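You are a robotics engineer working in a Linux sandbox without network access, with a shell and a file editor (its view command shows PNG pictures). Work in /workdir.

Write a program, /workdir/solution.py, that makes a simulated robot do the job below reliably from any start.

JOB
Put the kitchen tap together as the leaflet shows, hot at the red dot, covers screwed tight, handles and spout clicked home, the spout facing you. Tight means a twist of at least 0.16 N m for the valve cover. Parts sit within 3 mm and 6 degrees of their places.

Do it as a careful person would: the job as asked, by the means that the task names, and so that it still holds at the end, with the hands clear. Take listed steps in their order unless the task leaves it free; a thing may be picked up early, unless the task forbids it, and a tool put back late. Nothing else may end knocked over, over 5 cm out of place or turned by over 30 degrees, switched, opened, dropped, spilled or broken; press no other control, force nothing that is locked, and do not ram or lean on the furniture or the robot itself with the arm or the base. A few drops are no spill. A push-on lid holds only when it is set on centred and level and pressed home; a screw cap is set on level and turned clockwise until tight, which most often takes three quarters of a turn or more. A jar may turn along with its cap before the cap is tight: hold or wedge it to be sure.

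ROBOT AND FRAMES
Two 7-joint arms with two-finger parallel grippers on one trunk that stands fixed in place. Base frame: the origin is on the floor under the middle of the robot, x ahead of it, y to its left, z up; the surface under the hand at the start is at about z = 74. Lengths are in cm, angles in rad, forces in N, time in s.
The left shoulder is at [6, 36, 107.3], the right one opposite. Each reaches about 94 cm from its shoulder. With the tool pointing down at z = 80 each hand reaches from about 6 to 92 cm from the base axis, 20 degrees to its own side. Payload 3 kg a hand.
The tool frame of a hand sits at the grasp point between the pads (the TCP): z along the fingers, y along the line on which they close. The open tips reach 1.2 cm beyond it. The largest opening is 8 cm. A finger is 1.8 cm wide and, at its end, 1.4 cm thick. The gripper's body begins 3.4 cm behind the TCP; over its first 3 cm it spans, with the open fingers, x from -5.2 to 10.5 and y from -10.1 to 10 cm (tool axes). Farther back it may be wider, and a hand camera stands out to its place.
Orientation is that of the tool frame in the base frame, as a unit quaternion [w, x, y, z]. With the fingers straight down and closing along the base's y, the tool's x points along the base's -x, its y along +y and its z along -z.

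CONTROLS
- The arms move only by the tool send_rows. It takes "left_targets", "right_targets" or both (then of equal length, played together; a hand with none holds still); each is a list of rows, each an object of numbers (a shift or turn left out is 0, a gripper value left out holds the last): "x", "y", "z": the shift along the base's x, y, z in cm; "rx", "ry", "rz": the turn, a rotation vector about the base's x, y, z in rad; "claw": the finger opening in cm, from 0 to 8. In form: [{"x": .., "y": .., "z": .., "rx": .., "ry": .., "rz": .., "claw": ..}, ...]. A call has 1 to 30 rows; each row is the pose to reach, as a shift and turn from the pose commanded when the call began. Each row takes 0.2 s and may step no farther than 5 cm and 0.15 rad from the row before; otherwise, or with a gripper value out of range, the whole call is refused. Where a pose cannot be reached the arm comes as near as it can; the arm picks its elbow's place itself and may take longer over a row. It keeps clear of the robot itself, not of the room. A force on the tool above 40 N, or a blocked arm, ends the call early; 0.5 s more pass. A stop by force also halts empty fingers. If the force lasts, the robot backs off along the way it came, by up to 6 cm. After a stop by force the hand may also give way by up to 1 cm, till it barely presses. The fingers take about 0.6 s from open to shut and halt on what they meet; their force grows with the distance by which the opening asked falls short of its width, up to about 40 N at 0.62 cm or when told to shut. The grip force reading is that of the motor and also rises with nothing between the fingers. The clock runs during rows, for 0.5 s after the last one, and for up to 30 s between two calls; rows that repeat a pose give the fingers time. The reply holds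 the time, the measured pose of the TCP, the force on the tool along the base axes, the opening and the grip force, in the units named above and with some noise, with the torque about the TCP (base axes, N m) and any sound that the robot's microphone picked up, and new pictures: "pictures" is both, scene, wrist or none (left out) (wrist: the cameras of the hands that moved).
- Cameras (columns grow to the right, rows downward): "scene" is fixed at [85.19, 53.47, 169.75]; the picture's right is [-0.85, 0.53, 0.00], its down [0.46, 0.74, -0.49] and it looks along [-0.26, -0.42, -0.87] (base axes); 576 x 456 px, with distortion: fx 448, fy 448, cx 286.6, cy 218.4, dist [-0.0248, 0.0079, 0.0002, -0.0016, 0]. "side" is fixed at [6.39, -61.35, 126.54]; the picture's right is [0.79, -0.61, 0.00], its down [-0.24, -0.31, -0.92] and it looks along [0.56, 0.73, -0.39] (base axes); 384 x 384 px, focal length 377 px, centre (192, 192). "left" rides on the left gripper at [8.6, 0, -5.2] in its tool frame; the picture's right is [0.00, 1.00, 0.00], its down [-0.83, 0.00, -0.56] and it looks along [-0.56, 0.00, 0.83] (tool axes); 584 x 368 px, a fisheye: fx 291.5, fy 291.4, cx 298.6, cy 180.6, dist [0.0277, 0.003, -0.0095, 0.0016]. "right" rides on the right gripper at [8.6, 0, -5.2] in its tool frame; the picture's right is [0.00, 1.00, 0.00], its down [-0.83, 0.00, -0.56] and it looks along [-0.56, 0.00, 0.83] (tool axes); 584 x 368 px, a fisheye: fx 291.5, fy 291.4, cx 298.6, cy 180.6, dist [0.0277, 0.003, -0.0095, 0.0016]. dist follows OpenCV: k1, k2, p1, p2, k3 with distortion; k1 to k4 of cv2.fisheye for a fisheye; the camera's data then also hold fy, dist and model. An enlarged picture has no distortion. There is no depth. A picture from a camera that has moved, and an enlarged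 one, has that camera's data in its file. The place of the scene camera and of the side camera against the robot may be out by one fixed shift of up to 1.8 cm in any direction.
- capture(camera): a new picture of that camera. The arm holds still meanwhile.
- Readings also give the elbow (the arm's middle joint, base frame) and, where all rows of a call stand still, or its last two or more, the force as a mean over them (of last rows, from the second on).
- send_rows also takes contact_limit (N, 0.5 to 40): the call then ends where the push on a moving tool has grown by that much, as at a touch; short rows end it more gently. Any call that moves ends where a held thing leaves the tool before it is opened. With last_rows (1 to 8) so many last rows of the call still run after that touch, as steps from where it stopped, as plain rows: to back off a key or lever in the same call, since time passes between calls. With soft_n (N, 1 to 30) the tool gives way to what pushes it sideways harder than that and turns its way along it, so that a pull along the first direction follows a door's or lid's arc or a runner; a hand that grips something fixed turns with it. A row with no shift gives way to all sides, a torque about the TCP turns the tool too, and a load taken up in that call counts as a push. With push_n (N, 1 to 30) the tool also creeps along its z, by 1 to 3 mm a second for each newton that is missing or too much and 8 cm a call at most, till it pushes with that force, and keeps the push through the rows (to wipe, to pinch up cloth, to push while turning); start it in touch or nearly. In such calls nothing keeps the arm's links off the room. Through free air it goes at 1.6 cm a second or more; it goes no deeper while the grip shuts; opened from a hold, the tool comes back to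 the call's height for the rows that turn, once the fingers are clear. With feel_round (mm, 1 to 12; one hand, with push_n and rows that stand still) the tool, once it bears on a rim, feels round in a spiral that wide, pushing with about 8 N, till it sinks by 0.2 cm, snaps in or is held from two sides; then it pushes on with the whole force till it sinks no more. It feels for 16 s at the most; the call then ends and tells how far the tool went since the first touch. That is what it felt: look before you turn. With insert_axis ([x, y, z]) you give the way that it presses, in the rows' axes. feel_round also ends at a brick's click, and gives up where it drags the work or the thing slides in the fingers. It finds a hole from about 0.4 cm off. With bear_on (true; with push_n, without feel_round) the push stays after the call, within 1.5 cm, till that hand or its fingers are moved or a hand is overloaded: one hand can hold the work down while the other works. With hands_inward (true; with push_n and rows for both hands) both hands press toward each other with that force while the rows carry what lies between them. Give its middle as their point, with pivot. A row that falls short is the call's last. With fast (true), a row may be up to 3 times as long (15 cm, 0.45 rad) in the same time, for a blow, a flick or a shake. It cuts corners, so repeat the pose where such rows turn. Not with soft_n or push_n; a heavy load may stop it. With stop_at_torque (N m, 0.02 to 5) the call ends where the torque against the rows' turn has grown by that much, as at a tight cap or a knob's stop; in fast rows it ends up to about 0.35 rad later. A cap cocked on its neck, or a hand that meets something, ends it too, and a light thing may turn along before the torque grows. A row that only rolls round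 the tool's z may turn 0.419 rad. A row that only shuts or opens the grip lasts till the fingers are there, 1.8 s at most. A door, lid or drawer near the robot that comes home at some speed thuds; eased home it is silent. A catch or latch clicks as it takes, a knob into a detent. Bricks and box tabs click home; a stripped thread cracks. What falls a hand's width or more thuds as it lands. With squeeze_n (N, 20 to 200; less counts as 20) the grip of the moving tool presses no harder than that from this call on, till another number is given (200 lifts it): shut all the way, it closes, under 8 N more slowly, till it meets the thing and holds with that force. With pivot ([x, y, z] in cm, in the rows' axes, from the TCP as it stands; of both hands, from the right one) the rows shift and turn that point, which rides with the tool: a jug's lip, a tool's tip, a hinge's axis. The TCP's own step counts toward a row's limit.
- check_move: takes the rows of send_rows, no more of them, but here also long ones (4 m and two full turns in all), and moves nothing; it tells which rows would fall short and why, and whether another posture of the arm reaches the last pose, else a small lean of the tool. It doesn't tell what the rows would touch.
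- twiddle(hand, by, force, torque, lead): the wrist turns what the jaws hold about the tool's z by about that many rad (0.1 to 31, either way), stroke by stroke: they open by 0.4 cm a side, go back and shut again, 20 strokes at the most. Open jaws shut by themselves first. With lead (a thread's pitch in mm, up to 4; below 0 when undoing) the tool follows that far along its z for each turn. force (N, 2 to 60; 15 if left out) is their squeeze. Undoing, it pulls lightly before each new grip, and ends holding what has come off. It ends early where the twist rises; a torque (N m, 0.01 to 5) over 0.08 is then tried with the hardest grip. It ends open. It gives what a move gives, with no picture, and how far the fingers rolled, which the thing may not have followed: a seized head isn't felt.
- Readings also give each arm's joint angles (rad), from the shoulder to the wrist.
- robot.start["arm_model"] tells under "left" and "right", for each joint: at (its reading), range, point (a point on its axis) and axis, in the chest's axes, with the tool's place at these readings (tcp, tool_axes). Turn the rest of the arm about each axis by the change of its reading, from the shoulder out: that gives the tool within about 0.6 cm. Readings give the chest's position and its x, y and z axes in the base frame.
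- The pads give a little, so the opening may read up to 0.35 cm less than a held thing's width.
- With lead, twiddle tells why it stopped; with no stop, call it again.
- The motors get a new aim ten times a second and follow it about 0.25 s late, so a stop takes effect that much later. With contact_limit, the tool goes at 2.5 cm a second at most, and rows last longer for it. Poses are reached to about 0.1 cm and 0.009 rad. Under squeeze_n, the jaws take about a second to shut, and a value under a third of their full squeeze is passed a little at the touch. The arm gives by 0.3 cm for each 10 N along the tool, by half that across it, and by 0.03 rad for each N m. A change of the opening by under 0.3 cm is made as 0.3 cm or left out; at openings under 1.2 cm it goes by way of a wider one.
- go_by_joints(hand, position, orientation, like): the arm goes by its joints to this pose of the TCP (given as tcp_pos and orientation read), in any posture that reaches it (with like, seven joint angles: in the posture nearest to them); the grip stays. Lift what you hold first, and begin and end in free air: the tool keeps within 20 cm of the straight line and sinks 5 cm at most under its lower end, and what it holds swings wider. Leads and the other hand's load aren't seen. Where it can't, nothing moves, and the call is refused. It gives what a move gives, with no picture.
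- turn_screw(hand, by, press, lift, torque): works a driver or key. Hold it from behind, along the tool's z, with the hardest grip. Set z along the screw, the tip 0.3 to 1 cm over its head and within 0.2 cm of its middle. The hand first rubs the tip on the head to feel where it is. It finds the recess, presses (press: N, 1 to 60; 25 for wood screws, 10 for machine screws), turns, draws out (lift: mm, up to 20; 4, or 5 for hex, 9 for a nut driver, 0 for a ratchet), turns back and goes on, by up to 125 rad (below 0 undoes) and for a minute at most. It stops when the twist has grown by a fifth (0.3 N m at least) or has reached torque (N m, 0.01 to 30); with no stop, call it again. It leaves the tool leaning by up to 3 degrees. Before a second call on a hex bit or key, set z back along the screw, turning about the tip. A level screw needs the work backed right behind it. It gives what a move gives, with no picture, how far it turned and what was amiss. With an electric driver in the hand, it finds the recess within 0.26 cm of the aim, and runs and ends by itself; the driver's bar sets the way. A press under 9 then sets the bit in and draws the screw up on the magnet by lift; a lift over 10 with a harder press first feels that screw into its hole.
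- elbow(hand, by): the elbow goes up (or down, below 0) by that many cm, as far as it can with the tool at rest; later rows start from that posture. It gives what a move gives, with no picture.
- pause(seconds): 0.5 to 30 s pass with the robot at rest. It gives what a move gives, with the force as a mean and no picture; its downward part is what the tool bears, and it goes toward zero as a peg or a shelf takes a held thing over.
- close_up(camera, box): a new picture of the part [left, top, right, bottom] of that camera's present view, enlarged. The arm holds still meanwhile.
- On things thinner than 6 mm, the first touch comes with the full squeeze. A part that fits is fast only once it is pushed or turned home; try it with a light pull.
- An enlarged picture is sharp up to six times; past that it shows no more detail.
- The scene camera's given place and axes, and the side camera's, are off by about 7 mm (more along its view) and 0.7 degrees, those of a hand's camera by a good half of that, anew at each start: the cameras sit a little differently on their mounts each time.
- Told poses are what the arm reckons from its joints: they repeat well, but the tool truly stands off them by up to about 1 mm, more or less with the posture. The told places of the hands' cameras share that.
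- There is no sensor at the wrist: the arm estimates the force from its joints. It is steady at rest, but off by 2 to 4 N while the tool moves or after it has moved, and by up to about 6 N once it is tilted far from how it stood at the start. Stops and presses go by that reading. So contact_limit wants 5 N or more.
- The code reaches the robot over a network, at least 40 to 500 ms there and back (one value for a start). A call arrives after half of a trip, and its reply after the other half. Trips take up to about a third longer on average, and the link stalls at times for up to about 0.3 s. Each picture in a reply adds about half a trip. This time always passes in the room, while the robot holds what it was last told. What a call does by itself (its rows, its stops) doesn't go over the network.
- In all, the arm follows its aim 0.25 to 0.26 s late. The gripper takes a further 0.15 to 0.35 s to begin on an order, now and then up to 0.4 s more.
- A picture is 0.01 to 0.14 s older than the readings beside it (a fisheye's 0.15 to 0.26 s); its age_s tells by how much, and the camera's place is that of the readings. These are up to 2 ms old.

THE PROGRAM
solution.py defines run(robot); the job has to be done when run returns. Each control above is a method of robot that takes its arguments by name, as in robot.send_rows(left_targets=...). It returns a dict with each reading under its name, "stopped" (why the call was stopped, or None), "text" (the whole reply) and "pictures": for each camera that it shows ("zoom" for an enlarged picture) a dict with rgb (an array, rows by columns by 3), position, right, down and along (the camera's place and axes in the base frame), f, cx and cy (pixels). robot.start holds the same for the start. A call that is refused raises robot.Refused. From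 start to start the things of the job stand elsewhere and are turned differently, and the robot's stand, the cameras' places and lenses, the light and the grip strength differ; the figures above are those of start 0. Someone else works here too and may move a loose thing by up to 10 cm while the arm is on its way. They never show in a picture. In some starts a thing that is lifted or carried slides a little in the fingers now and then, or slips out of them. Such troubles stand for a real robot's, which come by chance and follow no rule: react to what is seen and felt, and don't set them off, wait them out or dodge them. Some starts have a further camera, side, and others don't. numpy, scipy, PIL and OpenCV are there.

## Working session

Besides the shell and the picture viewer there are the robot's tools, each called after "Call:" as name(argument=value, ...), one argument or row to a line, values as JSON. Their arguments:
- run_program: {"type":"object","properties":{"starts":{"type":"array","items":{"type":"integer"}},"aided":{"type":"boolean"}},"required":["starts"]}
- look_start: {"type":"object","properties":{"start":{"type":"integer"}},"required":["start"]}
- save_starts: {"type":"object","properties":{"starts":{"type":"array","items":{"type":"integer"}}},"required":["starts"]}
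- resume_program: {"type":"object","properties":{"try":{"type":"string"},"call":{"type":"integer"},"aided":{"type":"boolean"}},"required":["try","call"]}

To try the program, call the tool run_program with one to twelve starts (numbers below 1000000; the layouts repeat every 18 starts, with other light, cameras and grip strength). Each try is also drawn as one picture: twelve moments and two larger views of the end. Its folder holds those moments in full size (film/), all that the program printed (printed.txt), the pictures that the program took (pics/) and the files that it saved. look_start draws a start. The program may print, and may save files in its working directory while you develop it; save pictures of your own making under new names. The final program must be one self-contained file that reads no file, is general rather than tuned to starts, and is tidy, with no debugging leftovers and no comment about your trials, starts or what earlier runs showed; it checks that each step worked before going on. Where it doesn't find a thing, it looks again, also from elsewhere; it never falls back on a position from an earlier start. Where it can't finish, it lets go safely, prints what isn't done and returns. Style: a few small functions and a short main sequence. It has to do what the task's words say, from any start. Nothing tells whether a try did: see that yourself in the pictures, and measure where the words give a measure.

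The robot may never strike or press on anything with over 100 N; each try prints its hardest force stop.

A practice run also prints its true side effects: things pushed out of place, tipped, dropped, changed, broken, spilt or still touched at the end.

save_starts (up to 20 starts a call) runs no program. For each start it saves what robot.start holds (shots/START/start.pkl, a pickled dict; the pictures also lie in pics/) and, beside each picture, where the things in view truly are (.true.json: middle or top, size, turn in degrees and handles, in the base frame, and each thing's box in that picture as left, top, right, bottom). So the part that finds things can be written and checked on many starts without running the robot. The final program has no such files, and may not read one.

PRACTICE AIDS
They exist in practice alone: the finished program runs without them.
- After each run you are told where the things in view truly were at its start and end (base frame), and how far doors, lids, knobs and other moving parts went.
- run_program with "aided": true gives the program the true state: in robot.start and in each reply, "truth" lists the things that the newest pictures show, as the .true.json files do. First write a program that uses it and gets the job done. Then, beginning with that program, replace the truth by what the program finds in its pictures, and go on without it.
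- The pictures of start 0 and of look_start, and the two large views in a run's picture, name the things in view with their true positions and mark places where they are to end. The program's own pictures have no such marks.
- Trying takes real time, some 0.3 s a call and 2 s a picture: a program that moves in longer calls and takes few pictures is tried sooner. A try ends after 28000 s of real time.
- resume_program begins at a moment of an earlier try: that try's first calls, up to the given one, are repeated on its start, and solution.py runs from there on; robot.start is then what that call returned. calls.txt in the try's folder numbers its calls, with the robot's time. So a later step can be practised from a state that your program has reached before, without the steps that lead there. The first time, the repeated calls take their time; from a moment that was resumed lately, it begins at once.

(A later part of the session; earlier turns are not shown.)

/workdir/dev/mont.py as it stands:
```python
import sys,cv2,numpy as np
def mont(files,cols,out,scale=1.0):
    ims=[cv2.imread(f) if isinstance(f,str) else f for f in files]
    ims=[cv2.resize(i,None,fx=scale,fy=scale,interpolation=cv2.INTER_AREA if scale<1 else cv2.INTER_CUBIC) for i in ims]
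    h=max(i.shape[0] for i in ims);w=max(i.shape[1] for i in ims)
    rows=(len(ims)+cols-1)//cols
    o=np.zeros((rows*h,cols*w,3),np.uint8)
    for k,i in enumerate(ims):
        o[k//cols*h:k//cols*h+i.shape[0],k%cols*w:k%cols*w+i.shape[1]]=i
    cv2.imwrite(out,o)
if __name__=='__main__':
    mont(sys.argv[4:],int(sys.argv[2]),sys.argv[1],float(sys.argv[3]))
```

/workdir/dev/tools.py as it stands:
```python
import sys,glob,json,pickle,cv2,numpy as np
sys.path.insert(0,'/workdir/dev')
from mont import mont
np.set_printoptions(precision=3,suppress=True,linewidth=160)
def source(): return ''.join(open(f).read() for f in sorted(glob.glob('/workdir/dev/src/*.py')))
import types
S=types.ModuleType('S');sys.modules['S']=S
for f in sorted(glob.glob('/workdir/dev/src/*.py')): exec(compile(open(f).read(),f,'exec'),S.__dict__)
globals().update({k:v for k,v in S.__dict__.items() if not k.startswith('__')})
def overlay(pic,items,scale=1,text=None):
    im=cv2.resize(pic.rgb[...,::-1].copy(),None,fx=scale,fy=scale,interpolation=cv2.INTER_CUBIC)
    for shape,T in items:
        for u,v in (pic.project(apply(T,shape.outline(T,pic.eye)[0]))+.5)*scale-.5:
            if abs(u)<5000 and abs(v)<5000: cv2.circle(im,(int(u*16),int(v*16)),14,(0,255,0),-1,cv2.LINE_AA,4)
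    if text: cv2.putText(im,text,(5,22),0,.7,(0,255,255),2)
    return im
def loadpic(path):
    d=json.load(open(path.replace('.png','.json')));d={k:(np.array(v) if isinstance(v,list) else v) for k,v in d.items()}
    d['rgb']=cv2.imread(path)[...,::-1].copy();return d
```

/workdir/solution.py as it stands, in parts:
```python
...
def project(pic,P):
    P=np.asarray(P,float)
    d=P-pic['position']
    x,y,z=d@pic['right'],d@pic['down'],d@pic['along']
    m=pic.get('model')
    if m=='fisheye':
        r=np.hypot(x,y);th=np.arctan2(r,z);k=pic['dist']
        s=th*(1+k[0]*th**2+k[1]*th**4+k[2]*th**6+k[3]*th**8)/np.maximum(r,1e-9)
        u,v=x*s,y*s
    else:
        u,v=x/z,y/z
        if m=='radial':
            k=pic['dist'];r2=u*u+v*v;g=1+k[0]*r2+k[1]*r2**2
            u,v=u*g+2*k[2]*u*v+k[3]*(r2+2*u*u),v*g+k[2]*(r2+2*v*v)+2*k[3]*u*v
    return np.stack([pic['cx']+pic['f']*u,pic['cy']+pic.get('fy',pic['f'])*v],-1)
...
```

View /workdir/dev/a.png

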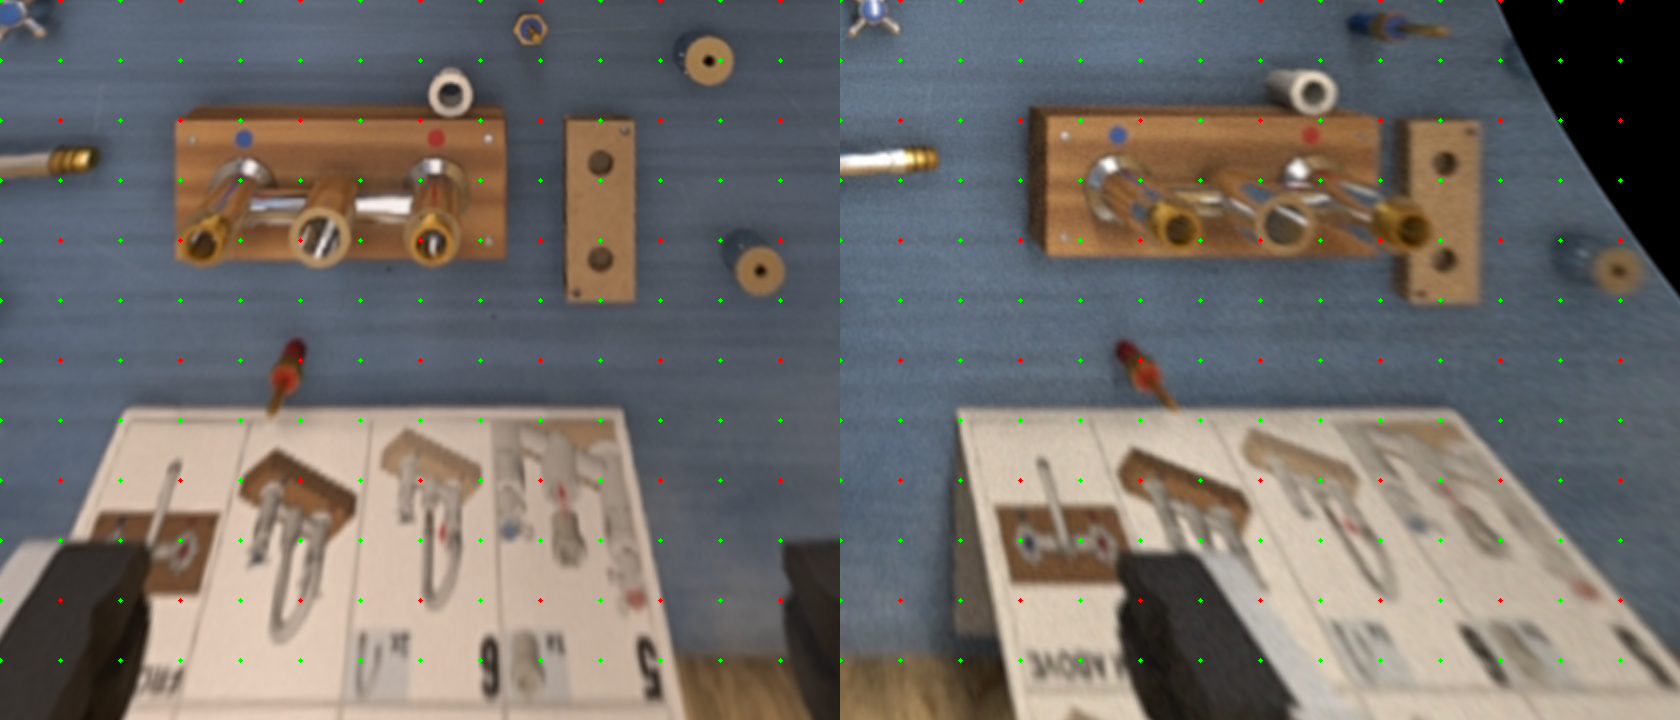

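```bash
cd /workdir/dev/src; cat > 10_geometry.py <<'E'
"""Assemble the kitchen tap: valves, covers, handles, bush and spout, in the leaflet's order.

Lengths are in cm. A pose is a 4 x 4 matrix. A part's frame has its origin at the foot and z along its axis;
the tap's frame lies on the table under the middle socket, with x pointing away from the robot.
"""
from dataclasses import dataclass
from functools import cached_property
from itertools import product

import cv2
import numpy as np
from scipy.optimize import least_squares
from scipy.spatial.transform import Rotation

TABLE = 74.0
X, Y, Z = np.eye(3)


class Trouble(Exception):
    """A step did not work."""


# ---------------------------------------------------------------- poses

def pose(at=(0, 0, 0), turn=(0, 0, 0)):
    T = np.eye(4)
    T[:3, :3], T[:3, 3] = cv2.Rodrigues(np.array(turn, float))[0], at
    return T


def spin(angle):
    return pose(turn=angle * Z)


def raised(T, height):
    return pose(height * Z) @ T


def apply(T, points):
    return np.asarray(points, float) @ T[:3, :3].T + T[:3, 3]


def inv(T):
    return np.linalg.inv(T)


def rotvec(T):
    return Rotation.from_matrix(T[:3, :3]).as_rotvec()


def norm(v):
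    return np.linalg.norm(v, axis=-1)


def unit(v):
    return v / np.maximum(norm(v), 1e-9)[..., None]


def angle(u, v):
    return np.arccos(np.clip(u @ v, -1, 1))


def bearing(v):
    return np.arctan2(v[1], v[0])


def wrap(a):
    return (a + np.pi) % (2 * np.pi) - np.pi


def turns(n):
    return np.arange(n) * 2 * np.pi / n


def distance_to_segment(points, a, b):
    along = np.clip((points - a) @ (b - a) / ((b - a) @ (b - a)), 0, 1)
    return norm(points - a - np.outer(along, b - a))


# ---------------------------------------------------------------- shapes

@dataclass
class Rod:
    """A cylinder from a to b. rims names the ends that show as circles; sides, whether its flanks show."""
    a: np.ndarray
    b: np.ndarray
    r: float
    bore: float = 0.0
    rims: str = "ab"
    sides: bool = True

    def ring(self, centre, r, step=0.2):
        axis = unit(self.b - self.a)
        u = unit(np.cross(axis, X if abs(axis[0]) < 0.9 else Y))
        t = turns(max(8, int(2 * np.pi * r / step)))[:, None]
        out = np.cos(t) * u + np.sin(t) * np.cross(axis, u)
        return centre + r * out, np.cross(axis, out)

    def surface(self):
        centres = np.linspace(self.a, self.b, int(norm(self.b - self.a)) + 2)
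        return np.vstack([self.ring(centre, self.r, 0.7)[0] for centre in centres])

    def hides(self, points, eye):
        """Which of the points lie in or behind this rod."""
        length = norm(self.b - self.a)
        axis, p, d = (self.b - self.a) / length, points - self.a, unit(eye - points)
        pz, dz = p @ axis, d @ axis + 1e-9
        p, d = p - np.outer(pz, axis), d - np.outer(dz, axis)
        dd = (d * d).sum(1) + 1e-9
        middle = -(p * d).sum(1) / dd
        half = np.sqrt(np.maximum(middle ** 2 - ((p * p).sum(1) - (self.r - 0.03) ** 2) / dd, 0))
        ends = np.sort([(0.02 - pz) / dz, (length - 0.02 - pz) / dz], axis=0)
        return np.maximum(np.maximum(middle - half, ends[0]), 0) < np.minimum(middle + half, ends[1])


def upright(r, z0, z1, x=0.0, y=0.0, **looks):
    return Rod(np.array([x, y, z0]), np.array([x, y, z1]), r, **looks)


def line(a, b, step=0.2):
    """Points and tangents from a to b."""
    n = max(1, round(norm(b - a) / step))
    return a + np.outer((np.arange(n) + 0.5) / n, b - a), np.tile(unit(b - a), (n, 1))


def polygon(corners):
    corners = np.array(corners, float)
    return list(zip(corners, np.roll(corners, 1, axis=0)))


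def rectangle(x, y, z=0.0):
    return polygon([(-x, -y, z), (x, -y, z), (x, y, z), (-x, y, z)])


def block(low, high, step=1.0):
    """Points on the faces of a box."""
    grid = np.array(list(product(*(np.linspace(a, b, int((b - a) / step) + 2) for a, b in zip(low, high)))))
    return grid[np.any((grid == low) | (grid == high), axis=1)]


class Shape:
    """A rigid thing made of rods and convex blocks, with further straight edges."""

    def __init__(self, rods=(), edges=(), blocks=()):
        self.rods = list(rods)
        self.pieces = [rod.surface() for rod in rods] + list(blocks)
        self.cloud = np.vstack(self.pieces)
        self.middle = (self.cloud.min(0) + self.cloud.max(0)) / 2
        self.radius = norm(self.cloud - self.middle).max()
        self.creases = [line(a, b) for a, b in edges]
        for rod in rods:
            self.creases += [rod.ring(getattr(rod, end), r) for end in rod.rims for r in (rod.r, rod.bore) if r]

    def outline(self, T, eye):
        """Points and tangents, in the thing's frame, of the edges that an eye sees with the thing at T."""
        eye, pieces = apply(inv(T), eye), list(self.creases)
        for rod in self.rods:
            axis = unit(rod.b - rod.a)
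            across = np.cross(axis, eye - rod.a)
            ratio = rod.r / max(norm(across), 1e-6)
            if rod.sides and ratio < 0.3:
                side, near = unit(across), np.cross(unit(across), axis)
                for shift in (ratio * near + sign * np.sqrt(1 - ratio ** 2) * side for sign in (1, -1)):
                    pieces.append(line(rod.a + rod.r * shift, rod.b + rod.r * shift))
        points, tangents = (np.vstack(column) for column in zip(*pieces))
        seen = ~np.any([rod.hides(points, eye) for rod in self.rods], axis=0)
        return points[seen], tangents[seen]


E
cat > 20_parts.py <<'E'
# ---------------------------------------------------------------- the things on the table

POST_Y, DOT_X, BOARD_TOP = 7.5, -4.1, 3.8
PLAIN = dict(rims="", sides=False)


def post(y):
    return [upright(1.9, 4.6, 9.8, y=y, rims="b", sides=False), upright(1.36, 9.8, 10.6, y=y, bore=1.03, rims="b")]


def tap_shape():
    rods = SOCKET.rods + [Rod(6.3 * Z - POST_Y * Y, 6.3 * Z + POST_Y * Y, 1.2, **PLAIN)]
    for y in (POST_Y, -POST_Y):
        dot = upright(0.7, BOARD_TOP - 0.1, BOARD_TOP, DOT_X, y, rims="b", sides=False)
        rods += post(y) + [dot, upright(2.6, BOARD_TOP, 4.6, y=y, **PLAIN)]
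    return Shape(rods, rectangle(5.5, 13, BOARD_TOP), [block((-5.5, -13, 0), (5.5, 13, BOARD_TOP))])


def valve_shape():
    rods = [upright(0.95, 0.3, 2.2, rims="a"), upright(1.1, 2.2, 3.0, **PLAIN), upright(0.7, 0, 0.3, **PLAIN),
            upright(0.95, 3.0, 3.1, rims="b", sides=False), upright(0.39, 3.1, 5.75, rims=""),
            upright(0.26, 5.75, 6.1, rims="b", sides=False)]
    hexagons = [polygon([apply(spin(a), [1.3, 0, z]) for a in turns(6)]) for z in (2.2, 3.0)]
    return Shape(rods, sum(hexagons, []))


def handle_shape():
    rods = [upright(1.1, 0, 2.9, rims="a"), upright(0.94, 2.9, 3.1, rims="b", sides=False)]
    for out in (X, Y, -X, -Y):
        rods += [Rod(2.25 * Z + 1.1 * out, 2.25 * Z + 2.1 * out, 0.39, rims=""),
                 Rod(2.25 * Z + 2.2 * out, 2.25 * Z + 2.75 * out, 0.47, rims=""),
                 Rod(2.25 * Z + 2.75 * out, 2.25 * Z + 2.9 * out, 0.27, rims="b", sides=False)]
    return Shape(rods)


def spout_shape():
    bend = [np.array([6 * np.cos(a) - 6, 0, 13 + 6 * np.sin(a)]) for a in np.linspace(0, np.pi, 11)]
    rods = SPIGOT.rods + [upright(1.1, 4, 13, rims=""), upright(1.1, 11.9, 13, x=-12, rims=""),
                          upright(1.25, 10.4, 11.9, x=-12)]
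    return Shape(rods + [Rod(a, b, 1.1, rims="") for a, b in zip(bend, bend[1:])])


POST = Shape(post(0))
SOCKET = Shape([upright(2.0, 4.6, 9.8, bore=1.4, rims="b", sides=False)])
SPIGOT = Shape([upright(1.0, 0.25, 2.8, rims="a"), upright(0.8, 0, 0.25, rims="a", sides=False), upright(1.25, 2.8, 4)])
TAP = tap_shape()
RACK = Shape(blocks=[block((-7.6, -2.9, 0), (7.6, 2.9, 1.3))])
PAGE = pose((6.75, 0, 13.25), -1.1 * Y)
LEAFLET = Shape(blocks=[np.vstack([apply(PAGE, block((-14.9, -21, -0.1), (14.9, 21, 0), 1.4)),
                                   block((18, -21, 0), (19.3, 21, 10), 3)])])


@dataclass(eq=False)
class Kind:
    """A kind of part, how it is held, and how it sits in the tap."""
    name: str
    shape: Shape
    alike: int       # number of turns about its axis after which it looks the same
    jaws: float      # direction in which the jaws close on it
    grip: float      # height of the grip over its foot
    width: float     # opening of the jaws on it
    gape: float      # opening of the jaws round it
    seat: float      # height of its foot over the table when it is home
    depth: float     # how far it sinks from the first possible touch until it is home
    fallen: tuple    # tilts in which it may lie on the table
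    mark: tuple = ()  # radius and height of its coloured ring

    def rests(self, standing):
        """Poses in which it may stand, or else lie, on a table at height 0."""
        if standing:
            poses = [spin(a) for a in turns(36) if a < 2 * np.pi / self.alike - 0.01 and self.alike > 1]
        else:
            poses = [spin(a) @ pose(turn=tilt) for tilt in self.fallen for a in turns(24)]
        return [raised(T, -apply(T, self.shape.cloud)[:, 2].min()) for T in poses]


VALVE = Kind("valve", valve_shape(), 6, 0, 3.5, 2.2, 4.4, 8.4, 2.2, (1.5 * X, 1.8 * X), (0.7, 3.1))
COVER = Kind("cover", Shape([upright(1.9, 0, 2.6, bore=0.51)]), 36, 0, 2.0, 3.75, 5.6, 9.8, 4.7, (np.pi / 2 * X,))
HANDLE = Kind("handle", handle_shape(), 4, np.pi / 4, 2.4, 2.7, 5.0, 13.0, 1.5, (), (0.6, 3.1))
BUSH = Kind("bush", Shape([upright(1.35, 0, 2, rims="a"), upright(1.7, 2, 2.9, bore=1.06)]),
            36, 0, 3.1, 3.3, 5.2, 7.8, 2.0, (1.4 * X,))
SPOUT = Kind("spout", spout_shape(), 1, 0, 12.4, 2.2, 5.0, 7.9, 2.8, (np.pi / 2 * X, -np.pi / 2 * X))
KINDS = (VALVE, COVER, HANDLE, BUSH, SPOUT)


@dataclass(eq=False)
class Part:
    kind: Kind
    pose: np.ndarray
    colour: str = ""

    @property
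    def middle(self):
        return apply(self.pose, self.kind.shape.middle)


E
cat > 30_vision.py <<'E'
# ---------------------------------------------------------------- pictures

FINGER_ROW = 245  # below this row a hand's camera sees its own fingers


class Picture:
    """A picture with its lens and the camera's pose (x right, y down, z along)."""

    def __init__(self, data, mount=np.eye(4)):
        self.rgb, self.fisheye = data["rgb"], data.get("model") == "fisheye"
        self.focal = np.array([data["f"], data.get("fy", data["f"])])
        self.centre, self.dist = np.array([data["cx"], data["cy"]]), data.get("dist")
        self.told = pose(data["position"])
        self.told[:3, :3] = np.column_stack([data["right"], data["down"], data["along"]])
        self.pose = self.told @ mount
        self.smooth = cv2.GaussianBlur(self.rgb.astype(np.float32), (0, 0), 1.0)
        self.fields = {}

    @property
    def eye(self):
        return self.pose[:3, 3]

    def bend(self, off_axis):
        return 1 + sum(k * off_axis ** (2 * i + 2) for i, k in enumerate(self.dist))

    def project(self, points):
        p = (points - self.eye) @ self.pose[:3, :3]
        if not self.fisheye:
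            return self.centre + self.focal * p[..., :2] / np.maximum(p[..., 2:], 1.0)
        off_axis = np.minimum(np.arctan2(norm(p[..., :2]), p[..., 2]), 1.5)[..., None]
        return self.centre + self.focal * unit(p[..., :2]) * off_axis * self.bend(off_axis)

    def meet(self, pixel, point, normal=Z):
        """Where the ray through a pixel meets a plane."""
        q = (np.asarray(pixel, float) - self.centre) / self.focal
        if self.fisheye:
            off_axis = bent = norm(q)[..., None]
            for _ in range(6):
                off_axis = bent / self.bend(off_axis)
            q = unit(q) * np.tan(np.minimum(off_axis, 1.5))
        ray = np.concatenate([q, np.ones_like(q[..., :1])], axis=-1) @ self.pose[:3, :3].T
        return self.eye + ray * ((point - self.eye) @ normal / (ray @ normal))[..., None]

    def scale(self, point):
        """Pixels per cm at a point."""
        return self.focal[0] / max(norm(point - self.eye) if self.fisheye else (point - self.eye) @ self.pose[:3, 2], 1)

    def shows(self, pixels, border=2):
        return np.all((pixels > border) & (pixels < np.array(self.rgb.shape[1::-1]) - border), axis=-1)

    def colours(self, pixels):
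        pixels = pixels.reshape(-1, *pixels.shape[-2:]).astype(np.float32)
        return cv2.remap(self.smooth, pixels, None, cv2.INTER_LINEAR, borderMode=cv2.BORDER_REPLICATE)

    @cached_property
    def tint(self):
        """How blue rather than red each pixel is, whatever its brightness."""
        return np.log((self.smooth[..., 2] + 12) / (self.smooth[..., 0] + 12))

    def ground(self):
        """The point of the table's plane that each pixel looks at."""
        return self.meet(np.dstack(np.indices(self.tint.shape)[::-1]), TABLE * Z)

    def things(self, table_tint):
        """Mask of the pixels that differ from the bare table round them."""
        bare = (np.abs(self.tint - table_tint) < 0.2).astype(np.float32)
        total, weight = (cv2.blur(cv2.blur(a, (41, 41)), (41, 41)) for a in (self.tint * bare, bare))
        return np.abs(self.tint - (total + 0.01 * table_tint) / (weight + 0.01)) > 0.14

    def mask(self, shape, T, margin=0.0):
        """Mask of the pixels that a thing covers, grown by a margin."""
        mask, width = np.zeros(self.tint.shape, np.uint8), round(2 * margin * self.scale(apply(T, shape.middle)))
        for piece in shape.pieces:
            hull = cv2.convexHull(np.round(self.project(apply(T, piece))).astype(np.int32))
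            cv2.fillConvexPoly(mask, hull, 1)
            cv2.polylines(mask, [hull], True, 1, max(1, width))
        return mask > 0

    def trace(self, T, points, tangents):
        """Pixels and unit normals of an outline."""
        pixels = self.project(apply(T, points))
        along = unit(self.project(apply(T, points + 0.01 * tangents)) - pixels)
        return pixels, along[:, ::-1] * [1, -1]

    def edge_field(self, shrink):
        """Edge directions (doubled angles, of length about 1) in the picture shrunk by a factor."""
        if shrink not in self.fields:
            small = cv2.GaussianBlur(self.rgb.astype(np.float32), (0, 0), 0.7 * shrink)[::shrink, ::shrink]
            gy, gx = np.gradient(small, axis=(0, 1))
            energy = (gx * gx + gy * gy).sum(2)
            doubled = np.dstack([(gx * gx - gy * gy).sum(2), 2 * (gx * gy).sum(2)])
            usual = 0.6 * energy + 0.4 * cv2.GaussianBlur(energy, (0, 0), 2.0) + 6 * np.median(energy) + 4
            self.fields[shrink] = np.pad(doubled / usual[..., None], ((1, 1), (1, 1), (0, 0)))
        return self.fields[shrink]

    def nearest_edges(self, pixels, normals, reach):
        """The clearest edge within reach pixels along each normal, and whether there is one."""
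        steps = np.arange(-reach - 1, reach + 1.1, 0.5)
        profile = self.colours(pixels[:, None] + normals[:, None] * steps[:, None])
        slope, steps = norm(profile[:, 2:] - profile[:, :-2]), steps[1:-1]
        best = np.argmax((slope * (1 - 0.7 * (steps / (reach + 1)) ** 2))[:, 1:-1], axis=1) + 1
        before, peak, after = (slope[np.arange(len(best)), best + k] for k in (-1, 0, 1))
        between = np.clip(0.5 * (before - after) / np.minimum(before - 2 * peak + after, -1e-6), -1, 1)
        return pixels + normals * (steps[best] + 0.5 * between)[:, None], self.shows(pixels, reach) & (peak > 3)


# ---------------------------------------------------------------- fitting shapes to pictures

def agreement(picture, shape, T, cell, reach=0.0):
    """How well a thing's outline lies on edges (up to about 1), at its best shift within reach, and that shift."""
    scale = picture.scale(apply(T, shape.middle))
    shrink = max(1, round(scale * cell))
    edges, steps = picture.edge_field(shrink), int(np.ceil(reach * scale / shrink))
    pixels, normals = picture.trace(T, *shape.outline(T, picture.eye))
    doubled = np.column_stack([normals[:, 0] ** 2 - normals[:, 1] ** 2, 2 * normals[:, 0] * normals[:, 1]])
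    cells = np.round(pixels / shrink).astype(int)[:, :, None] + np.arange(-steps, steps + 1) + 1
    columns, rows = np.clip(cells[:, 0], 0, edges.shape[1] - 1), np.clip(cells[:, 1], 0, edges.shape[0] - 1)
    scores = np.einsum("nijk,nk->ij", edges[rows[:, :, None], columns[:, None, :]], doubled) / len(pixels)
    return scores.max(), (np.array(np.unravel_index(scores.argmax(), scores.shape))[::-1] - steps) * shrink


def search(picture, shape, guesses, reach, normal=Z, cell=0.08):
    """The guesses, each shifted by up to reach in a plane to where it suits the picture, best first."""
    found = []
    for T in guesses:
        middle = apply(T, shape.middle)
        score, shift = agreement(picture, shape, T, cell, reach)
        found.append((score, pose(picture.meet(picture.project(middle) + shift, middle, normal) - middle) @ T))
    return [T for _, T in sorted(found, key=lambda item: -item[0])]


def refine(pictures, shape, T, spread, axes=np.eye(4), reaches=(0.16, 0.08, 0.04, 0.03)):
    """Score and pose near T at which the outline lies on edges. spread: three shifts and three turns along axes."""
    pivot = axes.copy()
    pivot[:3, 3] = apply(T, shape.middle)
    rest, spread, x = inv(pivot) @ T, np.array(spread, float), np.zeros(6)

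    def moved(x):
        return pivot @ pose(*(x * spread).reshape(2, 3)) @ rest

    def misses(x):
        rows = np.concatenate([((picture.project(apply(moved(x), points)) - edges) * normals).sum(1)
                               for picture, points, edges, normals in targets])
        return np.r_[np.sign(rows) * np.sqrt(np.log1p(rows ** 2)), x]

    for reach in reaches:
        targets = []
        for picture in pictures:
            points, tangents = shape.outline(T, picture.eye)
            pixels, normals = picture.trace(T, points, tangents)
            width = max(2, round(reach * picture.scale(pivot[:3, 3])))
            edges, valid = picture.nearest_edges(pixels, normals, width)
            targets.append((picture, points[valid], edges[valid], normals[valid] / (0.3 * width)))
        x = least_squares(misses, x, max_nfev=8).x
        T = moved(x)
    return float(np.mean([agreement(picture, shape, T, 0.035)[0] for picture in pictures])), T


def place_outline(views, frame, size, poses):
    """Score and pose on the table at which a rectangle has things inside it and bare table round it."""
    def scores(poses, gap):
        inner, outer = (apply(frame, np.vstack([line(a, b, 2.5)[0] for a, b in rectangle(*(np.array(size) + g))]))
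                        for g in (-gap, gap))
        total = 0
        for points, sign in ((inner, 1), (outer[outer[:, 2] < 8], -1)):
            points = np.einsum("pij,nj->pni", poses[:, :3, :3], points) + poses[:, None, :3, 3]
            seen = things = 0
            for picture, mask in views:
                pixels = picture.project(points)
                valid = picture.shows(pixels) & (pixels[..., 1] < FINGER_ROW)
                columns, rows = np.moveaxis(np.round(pixels).astype(int) * valid[..., None], -1, 0)
                seen, things = seen + valid, things + mask[rows, columns] * valid
            total = total + sign * ((things + 0.05) / (seen + 0.1)).mean(1)
        return total

    best = poses[scores(poses, 1.6).argmax()]
    for step in (0.6, 0.2):
        poses = np.array([best @ pose((i * step, j * step, 0), 0.05 * k * step * Z)
                          for i, j, k in product(range(-4, 5), repeat=3)])
        best = poses[(scores(poses, 1.2) + scores(poses, 0.7) + scores(poses, 0.3)).argmax()]
    return scores(best[None], 1.6)[0], best


def overlap(picture, things, shape, T):
    """How well a thing at T accounts for the pixels that are not table (0 to 1)."""
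    inside, near = picture.mask(shape, T, 0.1), picture.mask(shape, T, 0.9)
    covered = (things & inside).sum()
    return covered / max((things & near).sum(), 1) * min(1, covered / (0.45 * max(inside.sum(), 1)))


def colour_of(picture, kind, T):
    """Whether a part's coloured ring is hot (red), cold (blue), or hidden."""
    if not kind.mark:
        return ""
    points = np.array([apply(spin(a), [kind.mark[0], 0, kind.mark[1]]) for a in turns(24)])
    hidden = np.any([rod.hides(points, apply(inv(T), picture.eye)) for rod in kind.shape.rods], axis=0)
    red, green, blue = picture.colours(picture.project(apply(T, points)))[0].T + 12
    hot, cold = (~hidden & (red > 1.6 * green)).sum(), (~hidden & (blue > 1.1 * red)).sum()
    return "" if max(hot, cold) < 6 else "hot" if hot > cold else "cold"


ON_TABLE = (0.3, 0.3, 0, 0, 0, 0.1)


def recognise(picture, things, pixel, kinds, standing, reach):
    """Score and part, of the given kinds, that suit the picture best near a pixel."""
    found = [(0, None)]
    for kind in kinds:
        guesses, coarse = [], max(0.12, 0.035 * kind.shape.radius)
        for T in kind.rests(standing):
            middle = apply(raised(T, TABLE), kind.shape.middle)
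            guesses.append(pose(picture.meet(pixel, middle) - middle) @ raised(T, TABLE))
        for T in search(picture, kind.shape, guesses, reach, cell=coarse)[:2]:
            T = refine([picture], kind.shape, T, ON_TABLE, reaches=(3 * coarse, 1.5 * coarse))[1]
            score, T = refine([picture], kind.shape, T, ON_TABLE)
            found.append((score * overlap(picture, things, kind.shape, T), Part(kind, T, colour_of(picture, kind, T))))
    return max(found, key=lambda item: item[0])


E
cat > 40_arm.py <<'E'
# ---------------------------------------------------------------- the arms

DOWN = pose(turn=np.pi * Y)                                      # tool pointing down, camera toward the robot
CAMERA = pose((8.6, 0, -5.2), -0.5966 * Y) @ spin(np.pi / 2)     # a hand's camera in its tool frame
BODY = [(-2.2, -10.1, -6, 2.2, 10.1, -3.4), (-3.3, -10.1, -10, 3.3, 10.1, -6),
        (-5.3, -1.8, -8.5, 11, 1.8, -4.5), (-4.8, -4.8, -26, 4.8, 4.8, -10)]
REACH, WRIST_TURN = 71.9, 2.86


def finger_boxes(opening):
    near = opening / 2
    sizes = ((near + 1.5, -0.6, 1.25), (near + 2.7, -3.4, -0.6))
    return [(-0.9, y0, z0, 0.9, y1, z1) for far, z0, z1 in sizes for y0, y1 in ((near, far), (-far, -near))]


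def distance_to_boxes(points, boxes):
    boxes = np.array(boxes)
    return norm(np.maximum(np.maximum(boxes[:, :3] - points[:, None], points[:, None] - boxes[:, 3:]), 0)).min(initial=9)


def lowest(T, boxes):
    """Height over the table of the lowest corner of some boxes that ride with the tool."""
    return T[2, 3] - TABLE + (np.reshape(boxes, (-1, 2, 3)) * T[2, :3]).min(1).sum(1).min()


def viewpoint(point, distance, heading, slant):
    """Tool pose from which its camera looks at a point, slanting from straight down toward a heading."""
    return pose(point) @ spin(heading) @ pose(turn=(0.5966 - slant) * Y) @ DOWN @ pose(-apply(CAMERA, distance * Z))


def rows_for(path, start):
    names = ("x", "y", "z", "rx", "ry", "rz")
    return [dict(zip(names, map(float, np.r_[T[:3, 3] - start[:3, 3], rotvec(T @ inv(start))]))) for T in path]


class Arm:
    """One arm with its gripper and camera. load is the part it holds, with its pose in the tool frame."""

    def __init__(self, robot, side):
        self.robot, self.side, self.sign = robot, side, 1 if side == "left" else -1
        self.shoulder = np.array([6, 36 * self.sign, 107.3])
        self.reply, self.lens = robot.start, robot.start["pictures"][side]
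        self.mount, self.table_tint, self.load = np.eye(4), None, None

    def reading(self, name):
        return self.reply[f"{self.side}_{name}"]

    @property
    def pose(self):
        return pose(self.reading("tcp_pos"), Rotation.from_quat(np.roll(self.reading("orientation"), -1)).as_rotvec())

    def heading(self, point):
        return bearing(point - self.shoulder)

    def wrist(self, T):
        behind, z = apply(T, -20.7 * Z), T[:3, 2]
        return behind + 8.8 * unit(np.cross(z, np.cross(self.shoulder - behind + 30 * Z, z)))

    def coordinates(self, T):
        """Position, tilt and turn of the tool; the turn is counted within the range of the last joint."""
        tilt = unit(np.cross(-Z, T[:3, 2])) * angle(-Z, T[:3, 2])
        middle = self.heading(apply(T, -20.7 * Z)) - 0.77 * self.sign
        return np.r_[T[:3, 3], tilt, middle + wrap(bearing((pose(turn=-tilt) @ T @ DOWN)[:, 0]) - middle)]

    def slack(self, T):
        """How far the arm is, at a pose, from full stretch (cm) and from the end of its last joint (rad)."""
        twist = self.coordinates(T)[6] - self.heading(apply(T, -20.7 * Z)) + 0.77 * self.sign
        return REACH - norm(self.wrist(T) - self.shoulder), WRIST_TURN - abs(twist)

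    def reaches(self, T):
        stretch, twist = self.slack(T)
        return stretch > 0.6 and twist > 0.15

    def clearance(self, T, cloud, opening, load=None):
        """Least distance from the hand, its wrist and its load to the obstacles; the fingers may near the table."""
        cloud, wrist = cloud[norm(cloud - apply(T, -8 * Z)) < 32], self.wrist(T)
        local = apply(inv(T), cloud)
        forearm = wrist + 16 * unit(self.shoulder + 30 * Z - wrist)
        gaps = [distance_to_boxes(local[norm(local) < 29], BODY), lowest(T, BODY), wrist[2] - TABLE - 7,
                distance_to_boxes(local[norm(local) < 12], finger_boxes(opening)),
                distance_to_segment(cloud, wrist, forearm).min(initial=20) - 7]
        if load:
            boxes = [np.r_[piece.min(0), piece.max(0)] for piece in load.kind.shape.pieces]
            local = apply(inv(load.pose), local)
            gaps.append(distance_to_boxes(local[norm(local - load.kind.shape.middle) < load.kind.shape.radius + 4], boxes))
        return min(gaps)

    def route(self, stops, step=4.0, turn=0.13):
        """Poses in short steps through the stops, turning the way that the wrist can."""
        path, stops = [], [self.coordinates(T) for T in stops]
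        for a, b in zip(stops, stops[1:]):
            n = np.ceil(max(norm(b[:3] - a[:3]) / step, np.hypot(norm(b[3:6] - a[3:6]), b[6] - a[6]) / turn))
            path += [pose(c[:3], c[3:6]) @ spin(c[6]) @ DOWN for c in np.linspace(a, b, int(n) + 1)[1:]]
        return path

    def can_follow(self, stops):
        path = self.route([self.pose] + stops, step=30, turn=0.8)[:30]
        try:
            answer = self.robot.check_move(**{f"{self.side}_targets": rows_for(path, self.pose)})
        except self.robot.Refused:
            return True
        return f"{self.side} hand would fall short" not in answer

    def send(self, rows, **options):
        """Play rows; returns why the call was stopped, if it was."""
        self.reply = self.robot.send_rows(**{f"{self.side}_targets": rows}, **options)
        return self.reply["stopped"]

    def follow(self, path, **options):
        for i in range(0, len(path), 20):
            stopped = self.send(rows_for(path[i:i + 20], self.pose), **options)
            if stopped:
                return stopped
        return None

    def move(self, *stops, step=4.0, **options):
        """Move through free air and come to rest."""
        stopped = self.follow(self.route([self.pose, *stops], step) + [stops[-1]] * 2, **options)
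        if stopped or norm(self.pose[:3, 3] - stops[-1][:3, 3]) > 1:
            raise Trouble(f"the {self.side} arm did not get there ({stopped or 'out of reach'})")

    def jaws(self, opening):
        self.send([{"claw": float(opening)}])

    def capture(self):
        return Picture(self.robot.capture(camera=self.side)["pictures"][self.side], self.mount)

    def look(self, point, radius):
        """An enlarged picture of a ball round a point."""
        view = Picture(self.lens)
        view.pose = self.pose @ CAMERA @ self.mount
        centre, half = view.project(point), max(radius * view.scale(point), 24)
        low, high = (np.clip(centre + d, 0, view.rgb.shape[1::-1]).astype(int) for d in (-half, half))
        if (high - low).min() < 12:
            raise Trouble(f"the {self.side} camera cannot see the place")
        reply = self.robot.close_up(camera=self.side, box=[*map(int, low), *map(int, high)])
        return Picture(reply["pictures"]["zoom"], self.mount)


E
cat > 50_bench.py <<'E'
# ---------------------------------------------------------------- the bench: what is where

WORK_AREA = np.array([(28, -62), (100, 66)])
# For each round of looking: the points looked at (y for the left arm), distance, heading off the arm's own, slant.
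ROUNDS = [[((58, 22), 46, 0, 0.45), ((80, 20), 42, 0, 0.35)],
          [((48, 12), 36, -0.9, 0.4), ((84, 4), 34, -0.7, 0.3), ((84, 38), 36, 0, 0.45), ((54, 44), 38, -0.6, 0.4)],
          [((42, 30), 40, -2.4, 0.4), ((68, 0), 32, -1.6, 0.45), ((76, 18), 34, -2.6, 0.2), ((70, 50), 38, 0.8, 0.4)]]


def in_work_area(points):
    return np.all((points[..., :2] > WORK_AREA[0]) & (points[..., :2] < WORK_AREA[1]), axis=-1)


def poses_on_table(xs, ys, yaws):
    return np.array([pose((x, y, TABLE), yaw * Z) for x, y, yaw in product(xs, ys, yaws)])


class Bench:
    """The two arms and what they know of the table."""

    def __init__(self, robot):
        self.arms = [Arm(robot, "left"), Arm(robot, "right")]
        self.fixed, self.loose, self.fitted = {}, [], []

    @property
    def tap(self):
        return self.fixed[TAP]

    def other(self, arm):
        return self.arms[arm is self.arms[0]]

    def obstacles(self, without=None, hand=None):
        """Points on all that is known to be on the table, and on one hand."""
        things = list(self.fixed.items()) + [(p.kind.shape, p.pose) for p in self.loose + self.fitted if p is not without]
        clouds = [np.empty((0, 3))] + [apply(T, shape.cloud) for shape, T in things]
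        if hand:
            clouds += [apply(hand.pose, block(box[:3], box[3:], 2.5)) for box in BODY + finger_boxes(8)]
        return np.vstack(clouds)

    def travel(self, arm, goal):
        """Take an arm to a pose, no higher over the things than it needs to."""
        cloud, start = self.obstacles(hand=self.other(arm)), arm.pose

        def room(T):
            return arm.clearance(T, cloud, arm.reading("opening"), arm.load)

        needed = min(2.0, room(start) - 0.2, room(goal) - 0.2)
        for height in (TABLE, 88, 94, 98, 103, 109, 116):
            stops = [raised(T, max(0, height - T[2, 3])) for T in (start, goal)] + [goal]
            if all(room(T) > needed for T in arm.route([start] + stops, step=2.5, turn=0.2)):
                return arm.move(*stops)
        raise Trouble(f"there is no free way for the {arm.side} arm")

    def park(self, arm):
        goal = pose((36, 56 * arm.sign, 108)) @ DOWN
        if norm(arm.pose[:3, 3] - goal[:3, 3]) > 2:
            self.travel(arm, goal)

    def aim(self, arm, point, distance, heading, slant):
        """Turn an arm's camera on a point, as nearly from the given side and slant as there is room for."""
        cloud = self.obstacles(hand=self.other(arm))
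        changes = sorted(product(np.arange(-6, 7) * 0.25, (0, 0.15, -0.15, 0.3, -0.3, 0.45), (0, 6, 12)),
                         key=lambda c: abs(c[0]) + 2 * abs(c[1]) + 0.1 * c[2])
        for turn, tilt, back in changes:
            T = viewpoint(point, distance + back, heading + turn, slant + tilt)
            if arm.reaches(T) and arm.clearance(T, cloud, arm.reading("opening")) > 3:
                return self.travel(arm, T)
        raise Trouble(f"the {arm.side} camera finds no place to look from")

    def stations(self, number):
        """Take the arms through a round of looking; yields the arm at each place."""
        for arm in self.arms:
            self.park(self.other(arm))
            for (x, y), distance, turn, slant in ROUNDS[number % len(ROUNDS)]:
                point = np.array([x, y * arm.sign, TABLE])
                self.aim(arm, point, distance, arm.heading(point) + turn * arm.sign, slant)
                yield arm

    def measure(self):
        """Find the tap, the rack and the leaflet, and calibrate both cameras on the tap."""
        taken = []
        for number in range(len(ROUNDS)):
            for arm in self.stations(number):
                picture = arm.capture()
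                if arm.table_tint is None:
                    arm.table_tint = np.median(picture.tint[:FINGER_ROW][in_work_area(picture.ground())[:FINGER_ROW]])
                taken.append((arm, picture, picture.things(arm.table_tint)))
            self.find_fixtures([view[1:] for view in taken])
            if TAP in self.fixed:
                break
        else:
            raise Trouble("the tap's body was not found")
        self.calibrate()
        for arm, picture, _ in taken:
            picture.pose = picture.told @ arm.mount
        self.find_fixtures([view[1:] for view in taken])

    def find_fixtures(self, views):
        for shape, frame, size, xs, ys, yaw in ((TAP, pose(1.9 * Z), (6, 13.5), (45, 88), (-30, 36), 0.6),
                                                (RACK, pose(Z), (7.7, 3), (45, 92), (-50, 56), 0.6),
                                                (LEAFLET, PAGE, (14.9, 21), (66, 100), (-30, 40), 0.4)):
            if shape is not TAP or TAP not in self.fixed:
                grid = [self.fixed[shape]] if shape in self.fixed else poses_on_table(
                    np.arange(*xs, 2), np.arange(*ys, 2), np.arange(-yaw, yaw + 0.01, 0.2))
                score, T = place_outline(views, frame, size, np.array(grid))
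                if score > 0.55:
                    self.fixed[shape] = T

    def sight_tap(self, arm):
        """Pictures of the tap from several sides, each with points of it and the pixels where they show."""
        sightings, T = [], self.tap
        for distance, turn, slant in ((38, 0, 0.4), (22, 1.2, 0.55), (20, 0, 0.6), (22, -1.2, 0.55), (28, -2.5, 0.3)):
            centre = apply(T, 8 * Z)
            self.aim(arm, centre, distance, arm.heading(centre) + turn * arm.sign, slant)
            if not sightings:
                picture, guesses = arm.look(centre, 15), [T @ spin(a) for a in np.arange(-0.15, 0.16, 0.03)]
                T = search(picture, TAP, guesses, 3, cell=0.25)[0]
                T = refine([picture], TAP, T, ON_TABLE, reaches=(0.5, 0.25, 0.12))[1]
            for y in (POST_Y, -POST_Y):
                picture = arm.look(apply(T, [-1, 0.8 * y, 8]), 6.5)
                seen = search(picture, TAP, [T], 1.8, normal=picture.pose[:3, 2], cell=0.12)[0]
                seen = refine([picture], TAP, seen, (0.3, 0.3, 0.3, 0.01, 0.01, 0.02), reaches=(0.3, 0.16, 0.08, 0.04))[1]
                points = np.array([(DOT_X, y, BOARD_TOP), (0, y, 10.6), (0, 0, 9.8)])
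                sightings.append((arm, picture, points, picture.project(apply(seen, points))))
        self.fixed[TAP] = T
        return sightings

    def calibrate(self):
        """Solve for the tap's pose and for how each camera sits on its hand."""
        sightings = []
        for arm in self.arms:
            self.park(self.other(arm))
            sightings += self.sight_tap(arm)
        guess, spread = self.tap, np.tile([0.6, 0.6, 0.6, 0.01, 0.01, 0.01], 2)

        def misses(x):
            self.fixed[TAP] = guess @ pose((x[12], x[13], 0), x[14] * Z)
            for arm, numbers in zip(self.arms, (x[:12] * spread).reshape(2, 2, 3)):
                arm.mount = pose(*numbers)
            rows = [x[:12] * 0.3]
            for arm, picture, points, pixels in sightings:
                picture.pose, points = picture.told @ arm.mount, apply(self.tap, points)
                rows.append((picture.project(points) - pixels).ravel() / picture.scale(points[1]) / 0.03)
            return np.concatenate(rows)

        x = least_squares(misses, np.zeros(15), loss="soft_l1").x
        if np.median(np.abs(misses(least_squares(misses, x, loss="cauchy").x))) > 3:
            raise Trouble("the pictures of the tap do not agree with each other")
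        redness = sum(np.sign(points[0, 1]) * -picture.tint[int(pixels[0, 1]), int(pixels[0, 0])]
                      for _, picture, points, pixels in sightings if picture.shows(pixels[0]))
        self.post_y = {"hot": POST_Y * np.sign(redness), "cold": -POST_Y * np.sign(redness), "": 0.0}

    def scan(self, arm, near=None):
        """Bring the list of loose parts up to date with what an arm's camera shows (near a point, if one is given)."""
        picture = arm.capture()
        ground = picture.ground()
        clear = in_work_area(ground) & (norm(ground - picture.eye) < 65)
        clear[FINGER_ROW:] = False
        for shape, T in list(self.fixed.items()) + [(part.kind.shape, part.pose) for part in self.fitted]:
            clear &= ~picture.mask(shape, T, 0.5)
        things = picture.things(arm.table_tint) & clear
        for part in list(self.loose):
            place = picture.mask(part.kind.shape, part.pose)
            if (clear & place).sum() > 0.7 * place.sum() > 0 and (things & place).sum() < 0.15 * place.sum():
                self.loose.remove(part)
            else:
                things &= ~picture.mask(part.kind.shape, part.pose, 0.8)
        count, labels = cv2.connectedComponents(cv2.dilate(things.astype(np.uint8), np.ones((5, 5), np.uint8)))
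        for label in range(1, count):
            blob = things & (labels == label)
            points = picture.meet(np.argwhere(blob)[:, ::-1], (TABLE + 1.8) * Z)
            if len(points) and len(points) > 0.8 * picture.scale(points[0]) ** 2:
                (x, y), radius = cv2.minEnclosingCircle(points[:, :2].astype(np.float32))
                centre = np.array([x, y, TABLE + 1.8])
                if radius < 14 and (near is None or norm(centre - near) < 14 + radius):
                    part = self.identify(arm, centre, radius)
                    if part:
                        self.loose = [p for p in self.loose if norm(p.middle - part.middle) > 2] + [part]
                        things &= ~picture.mask(part.kind.shape, part.pose, 0.8)

    def identify(self, arm, centre, radius):
        """The part that a blob is, if any."""
        picture = arm.look(centre, max(radius + 3, 5.5))
        things, pixel = picture.things(arm.table_tint), picture.project(centre)
        for standing in (True, False):
            kinds = [kind for kind in KINDS if (kind is SPOUT) == (radius > 6)]
            score, part = recognise(picture, things, pixel, kinds, standing, 4 if radius > 6 else 2)
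            if score > 0.3:
                return part
        return None

    def survey(self, number=0):
        for arm in self.stations(number):
            self.scan(arm)


E
cd ..; cat > build.py <<'E'
import sys,glob
src=''.join(open(f).read() for f in sorted(glob.glob('/workdir/dev/src/*.py')))
src=src.rstrip()+'\n'
for extra in sys.argv[1:]: src+='\n\n'+open('/workdir/dev/'+extra).read()
open('/workdir/solution.py','w').write(src)
compile(src,'s','exec')
E
cat > dbg.py <<'E'
import pickle as _pk, time as _time
np.set_printoptions(precision=2, suppress=True, linewidth=170)
_N=[0]
def _xyz(T): return np.round(np.r_[T[:3,3],np.degrees(angle(T[:3,2],Z)),np.degrees(bearing(T[:3,0]))],2)
def _save(name,obj):
    _N[0]+=1;_pk.dump(obj,open(f'{_N[0]:03d}_{name}.pkl','wb'))
def _pic(p): return dict(rgb=p.rgb,fisheye=p.fisheye,focal=p.focal,centre=p.centre,dist=p.dist,told=p.told,pose=p.pose)
_rec=recognise
def recognise(picture,things,pixel,kinds,standing,reach):
    t=_time.process_time();s,p=_rec(picture,things,pixel,kinds,standing,reach)
    print('   recognise',_N[0]+1,standing,round(s,2),p and (p.kind.name,p.colour,_xyz(p.pose)),'cpu',round(_time.process_time()-t,1))
    _save('rec',dict(pic=_pic(picture),things=things,pixel=pixel,standing=standing,reach=reach,kind=p and p.kind.name,pose=p and p.pose,score=s))
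    return s,p
_po=place_outline
def place_outline(*a):
    s,T=_po(*a);print('   outline',a[2],round(s,2),_xyz(T));return s,T
_ls=least_squares
def least_squares(f,x,**k):
    r=_ls(f,x,**k)
    if k.get('loss')=='cauchy': print('   calib misses median/max cm',np.round(np.median(abs(r.fun))*.03,3),np.round(np.abs(r.fun[12:]).reshape(-1,6).max(1)*.03,2))
    return r
E
cat > m_survey.py <<'E'
def run(robot):
    b=Bench(robot);b.measure()
    print('tap',_xyz(b.tap),b.post_y,[ (a.mount[:3,3],rotvec(a.mount)*100,a.table_tint) for a in b.arms])
    b.survey()
    for p in b.loose: print('PART',p.kind.name,p.colour,_xyz(p.pose))
    print('time',b.arms[1].reply['time_s'],'cpu',_time.process_time())
E
python3 build.py dbg.py m_survey.py; python3 -c "
from tools import *
print(CAMERA); print(len(TAP.cloud),len(LEAFLET.cloud),[len(k.shape.cloud) for k in KINDS],apply(PAGE,[[-14.9,0,0],[14.9,0,0]]))"
```

```text
[[ 0.    -0.827 -0.562  8.6  ]
 [ 1.     0.     0.     0.   ]
 [ 0.    -0.562  0.827 -5.2  ]
 [ 0.     0.     0.     1.   ]]
1661 1632 [122, 68, 276, 78, 510] [[-0.009  0.    -0.029]
 [13.509  0.    26.529]]
```

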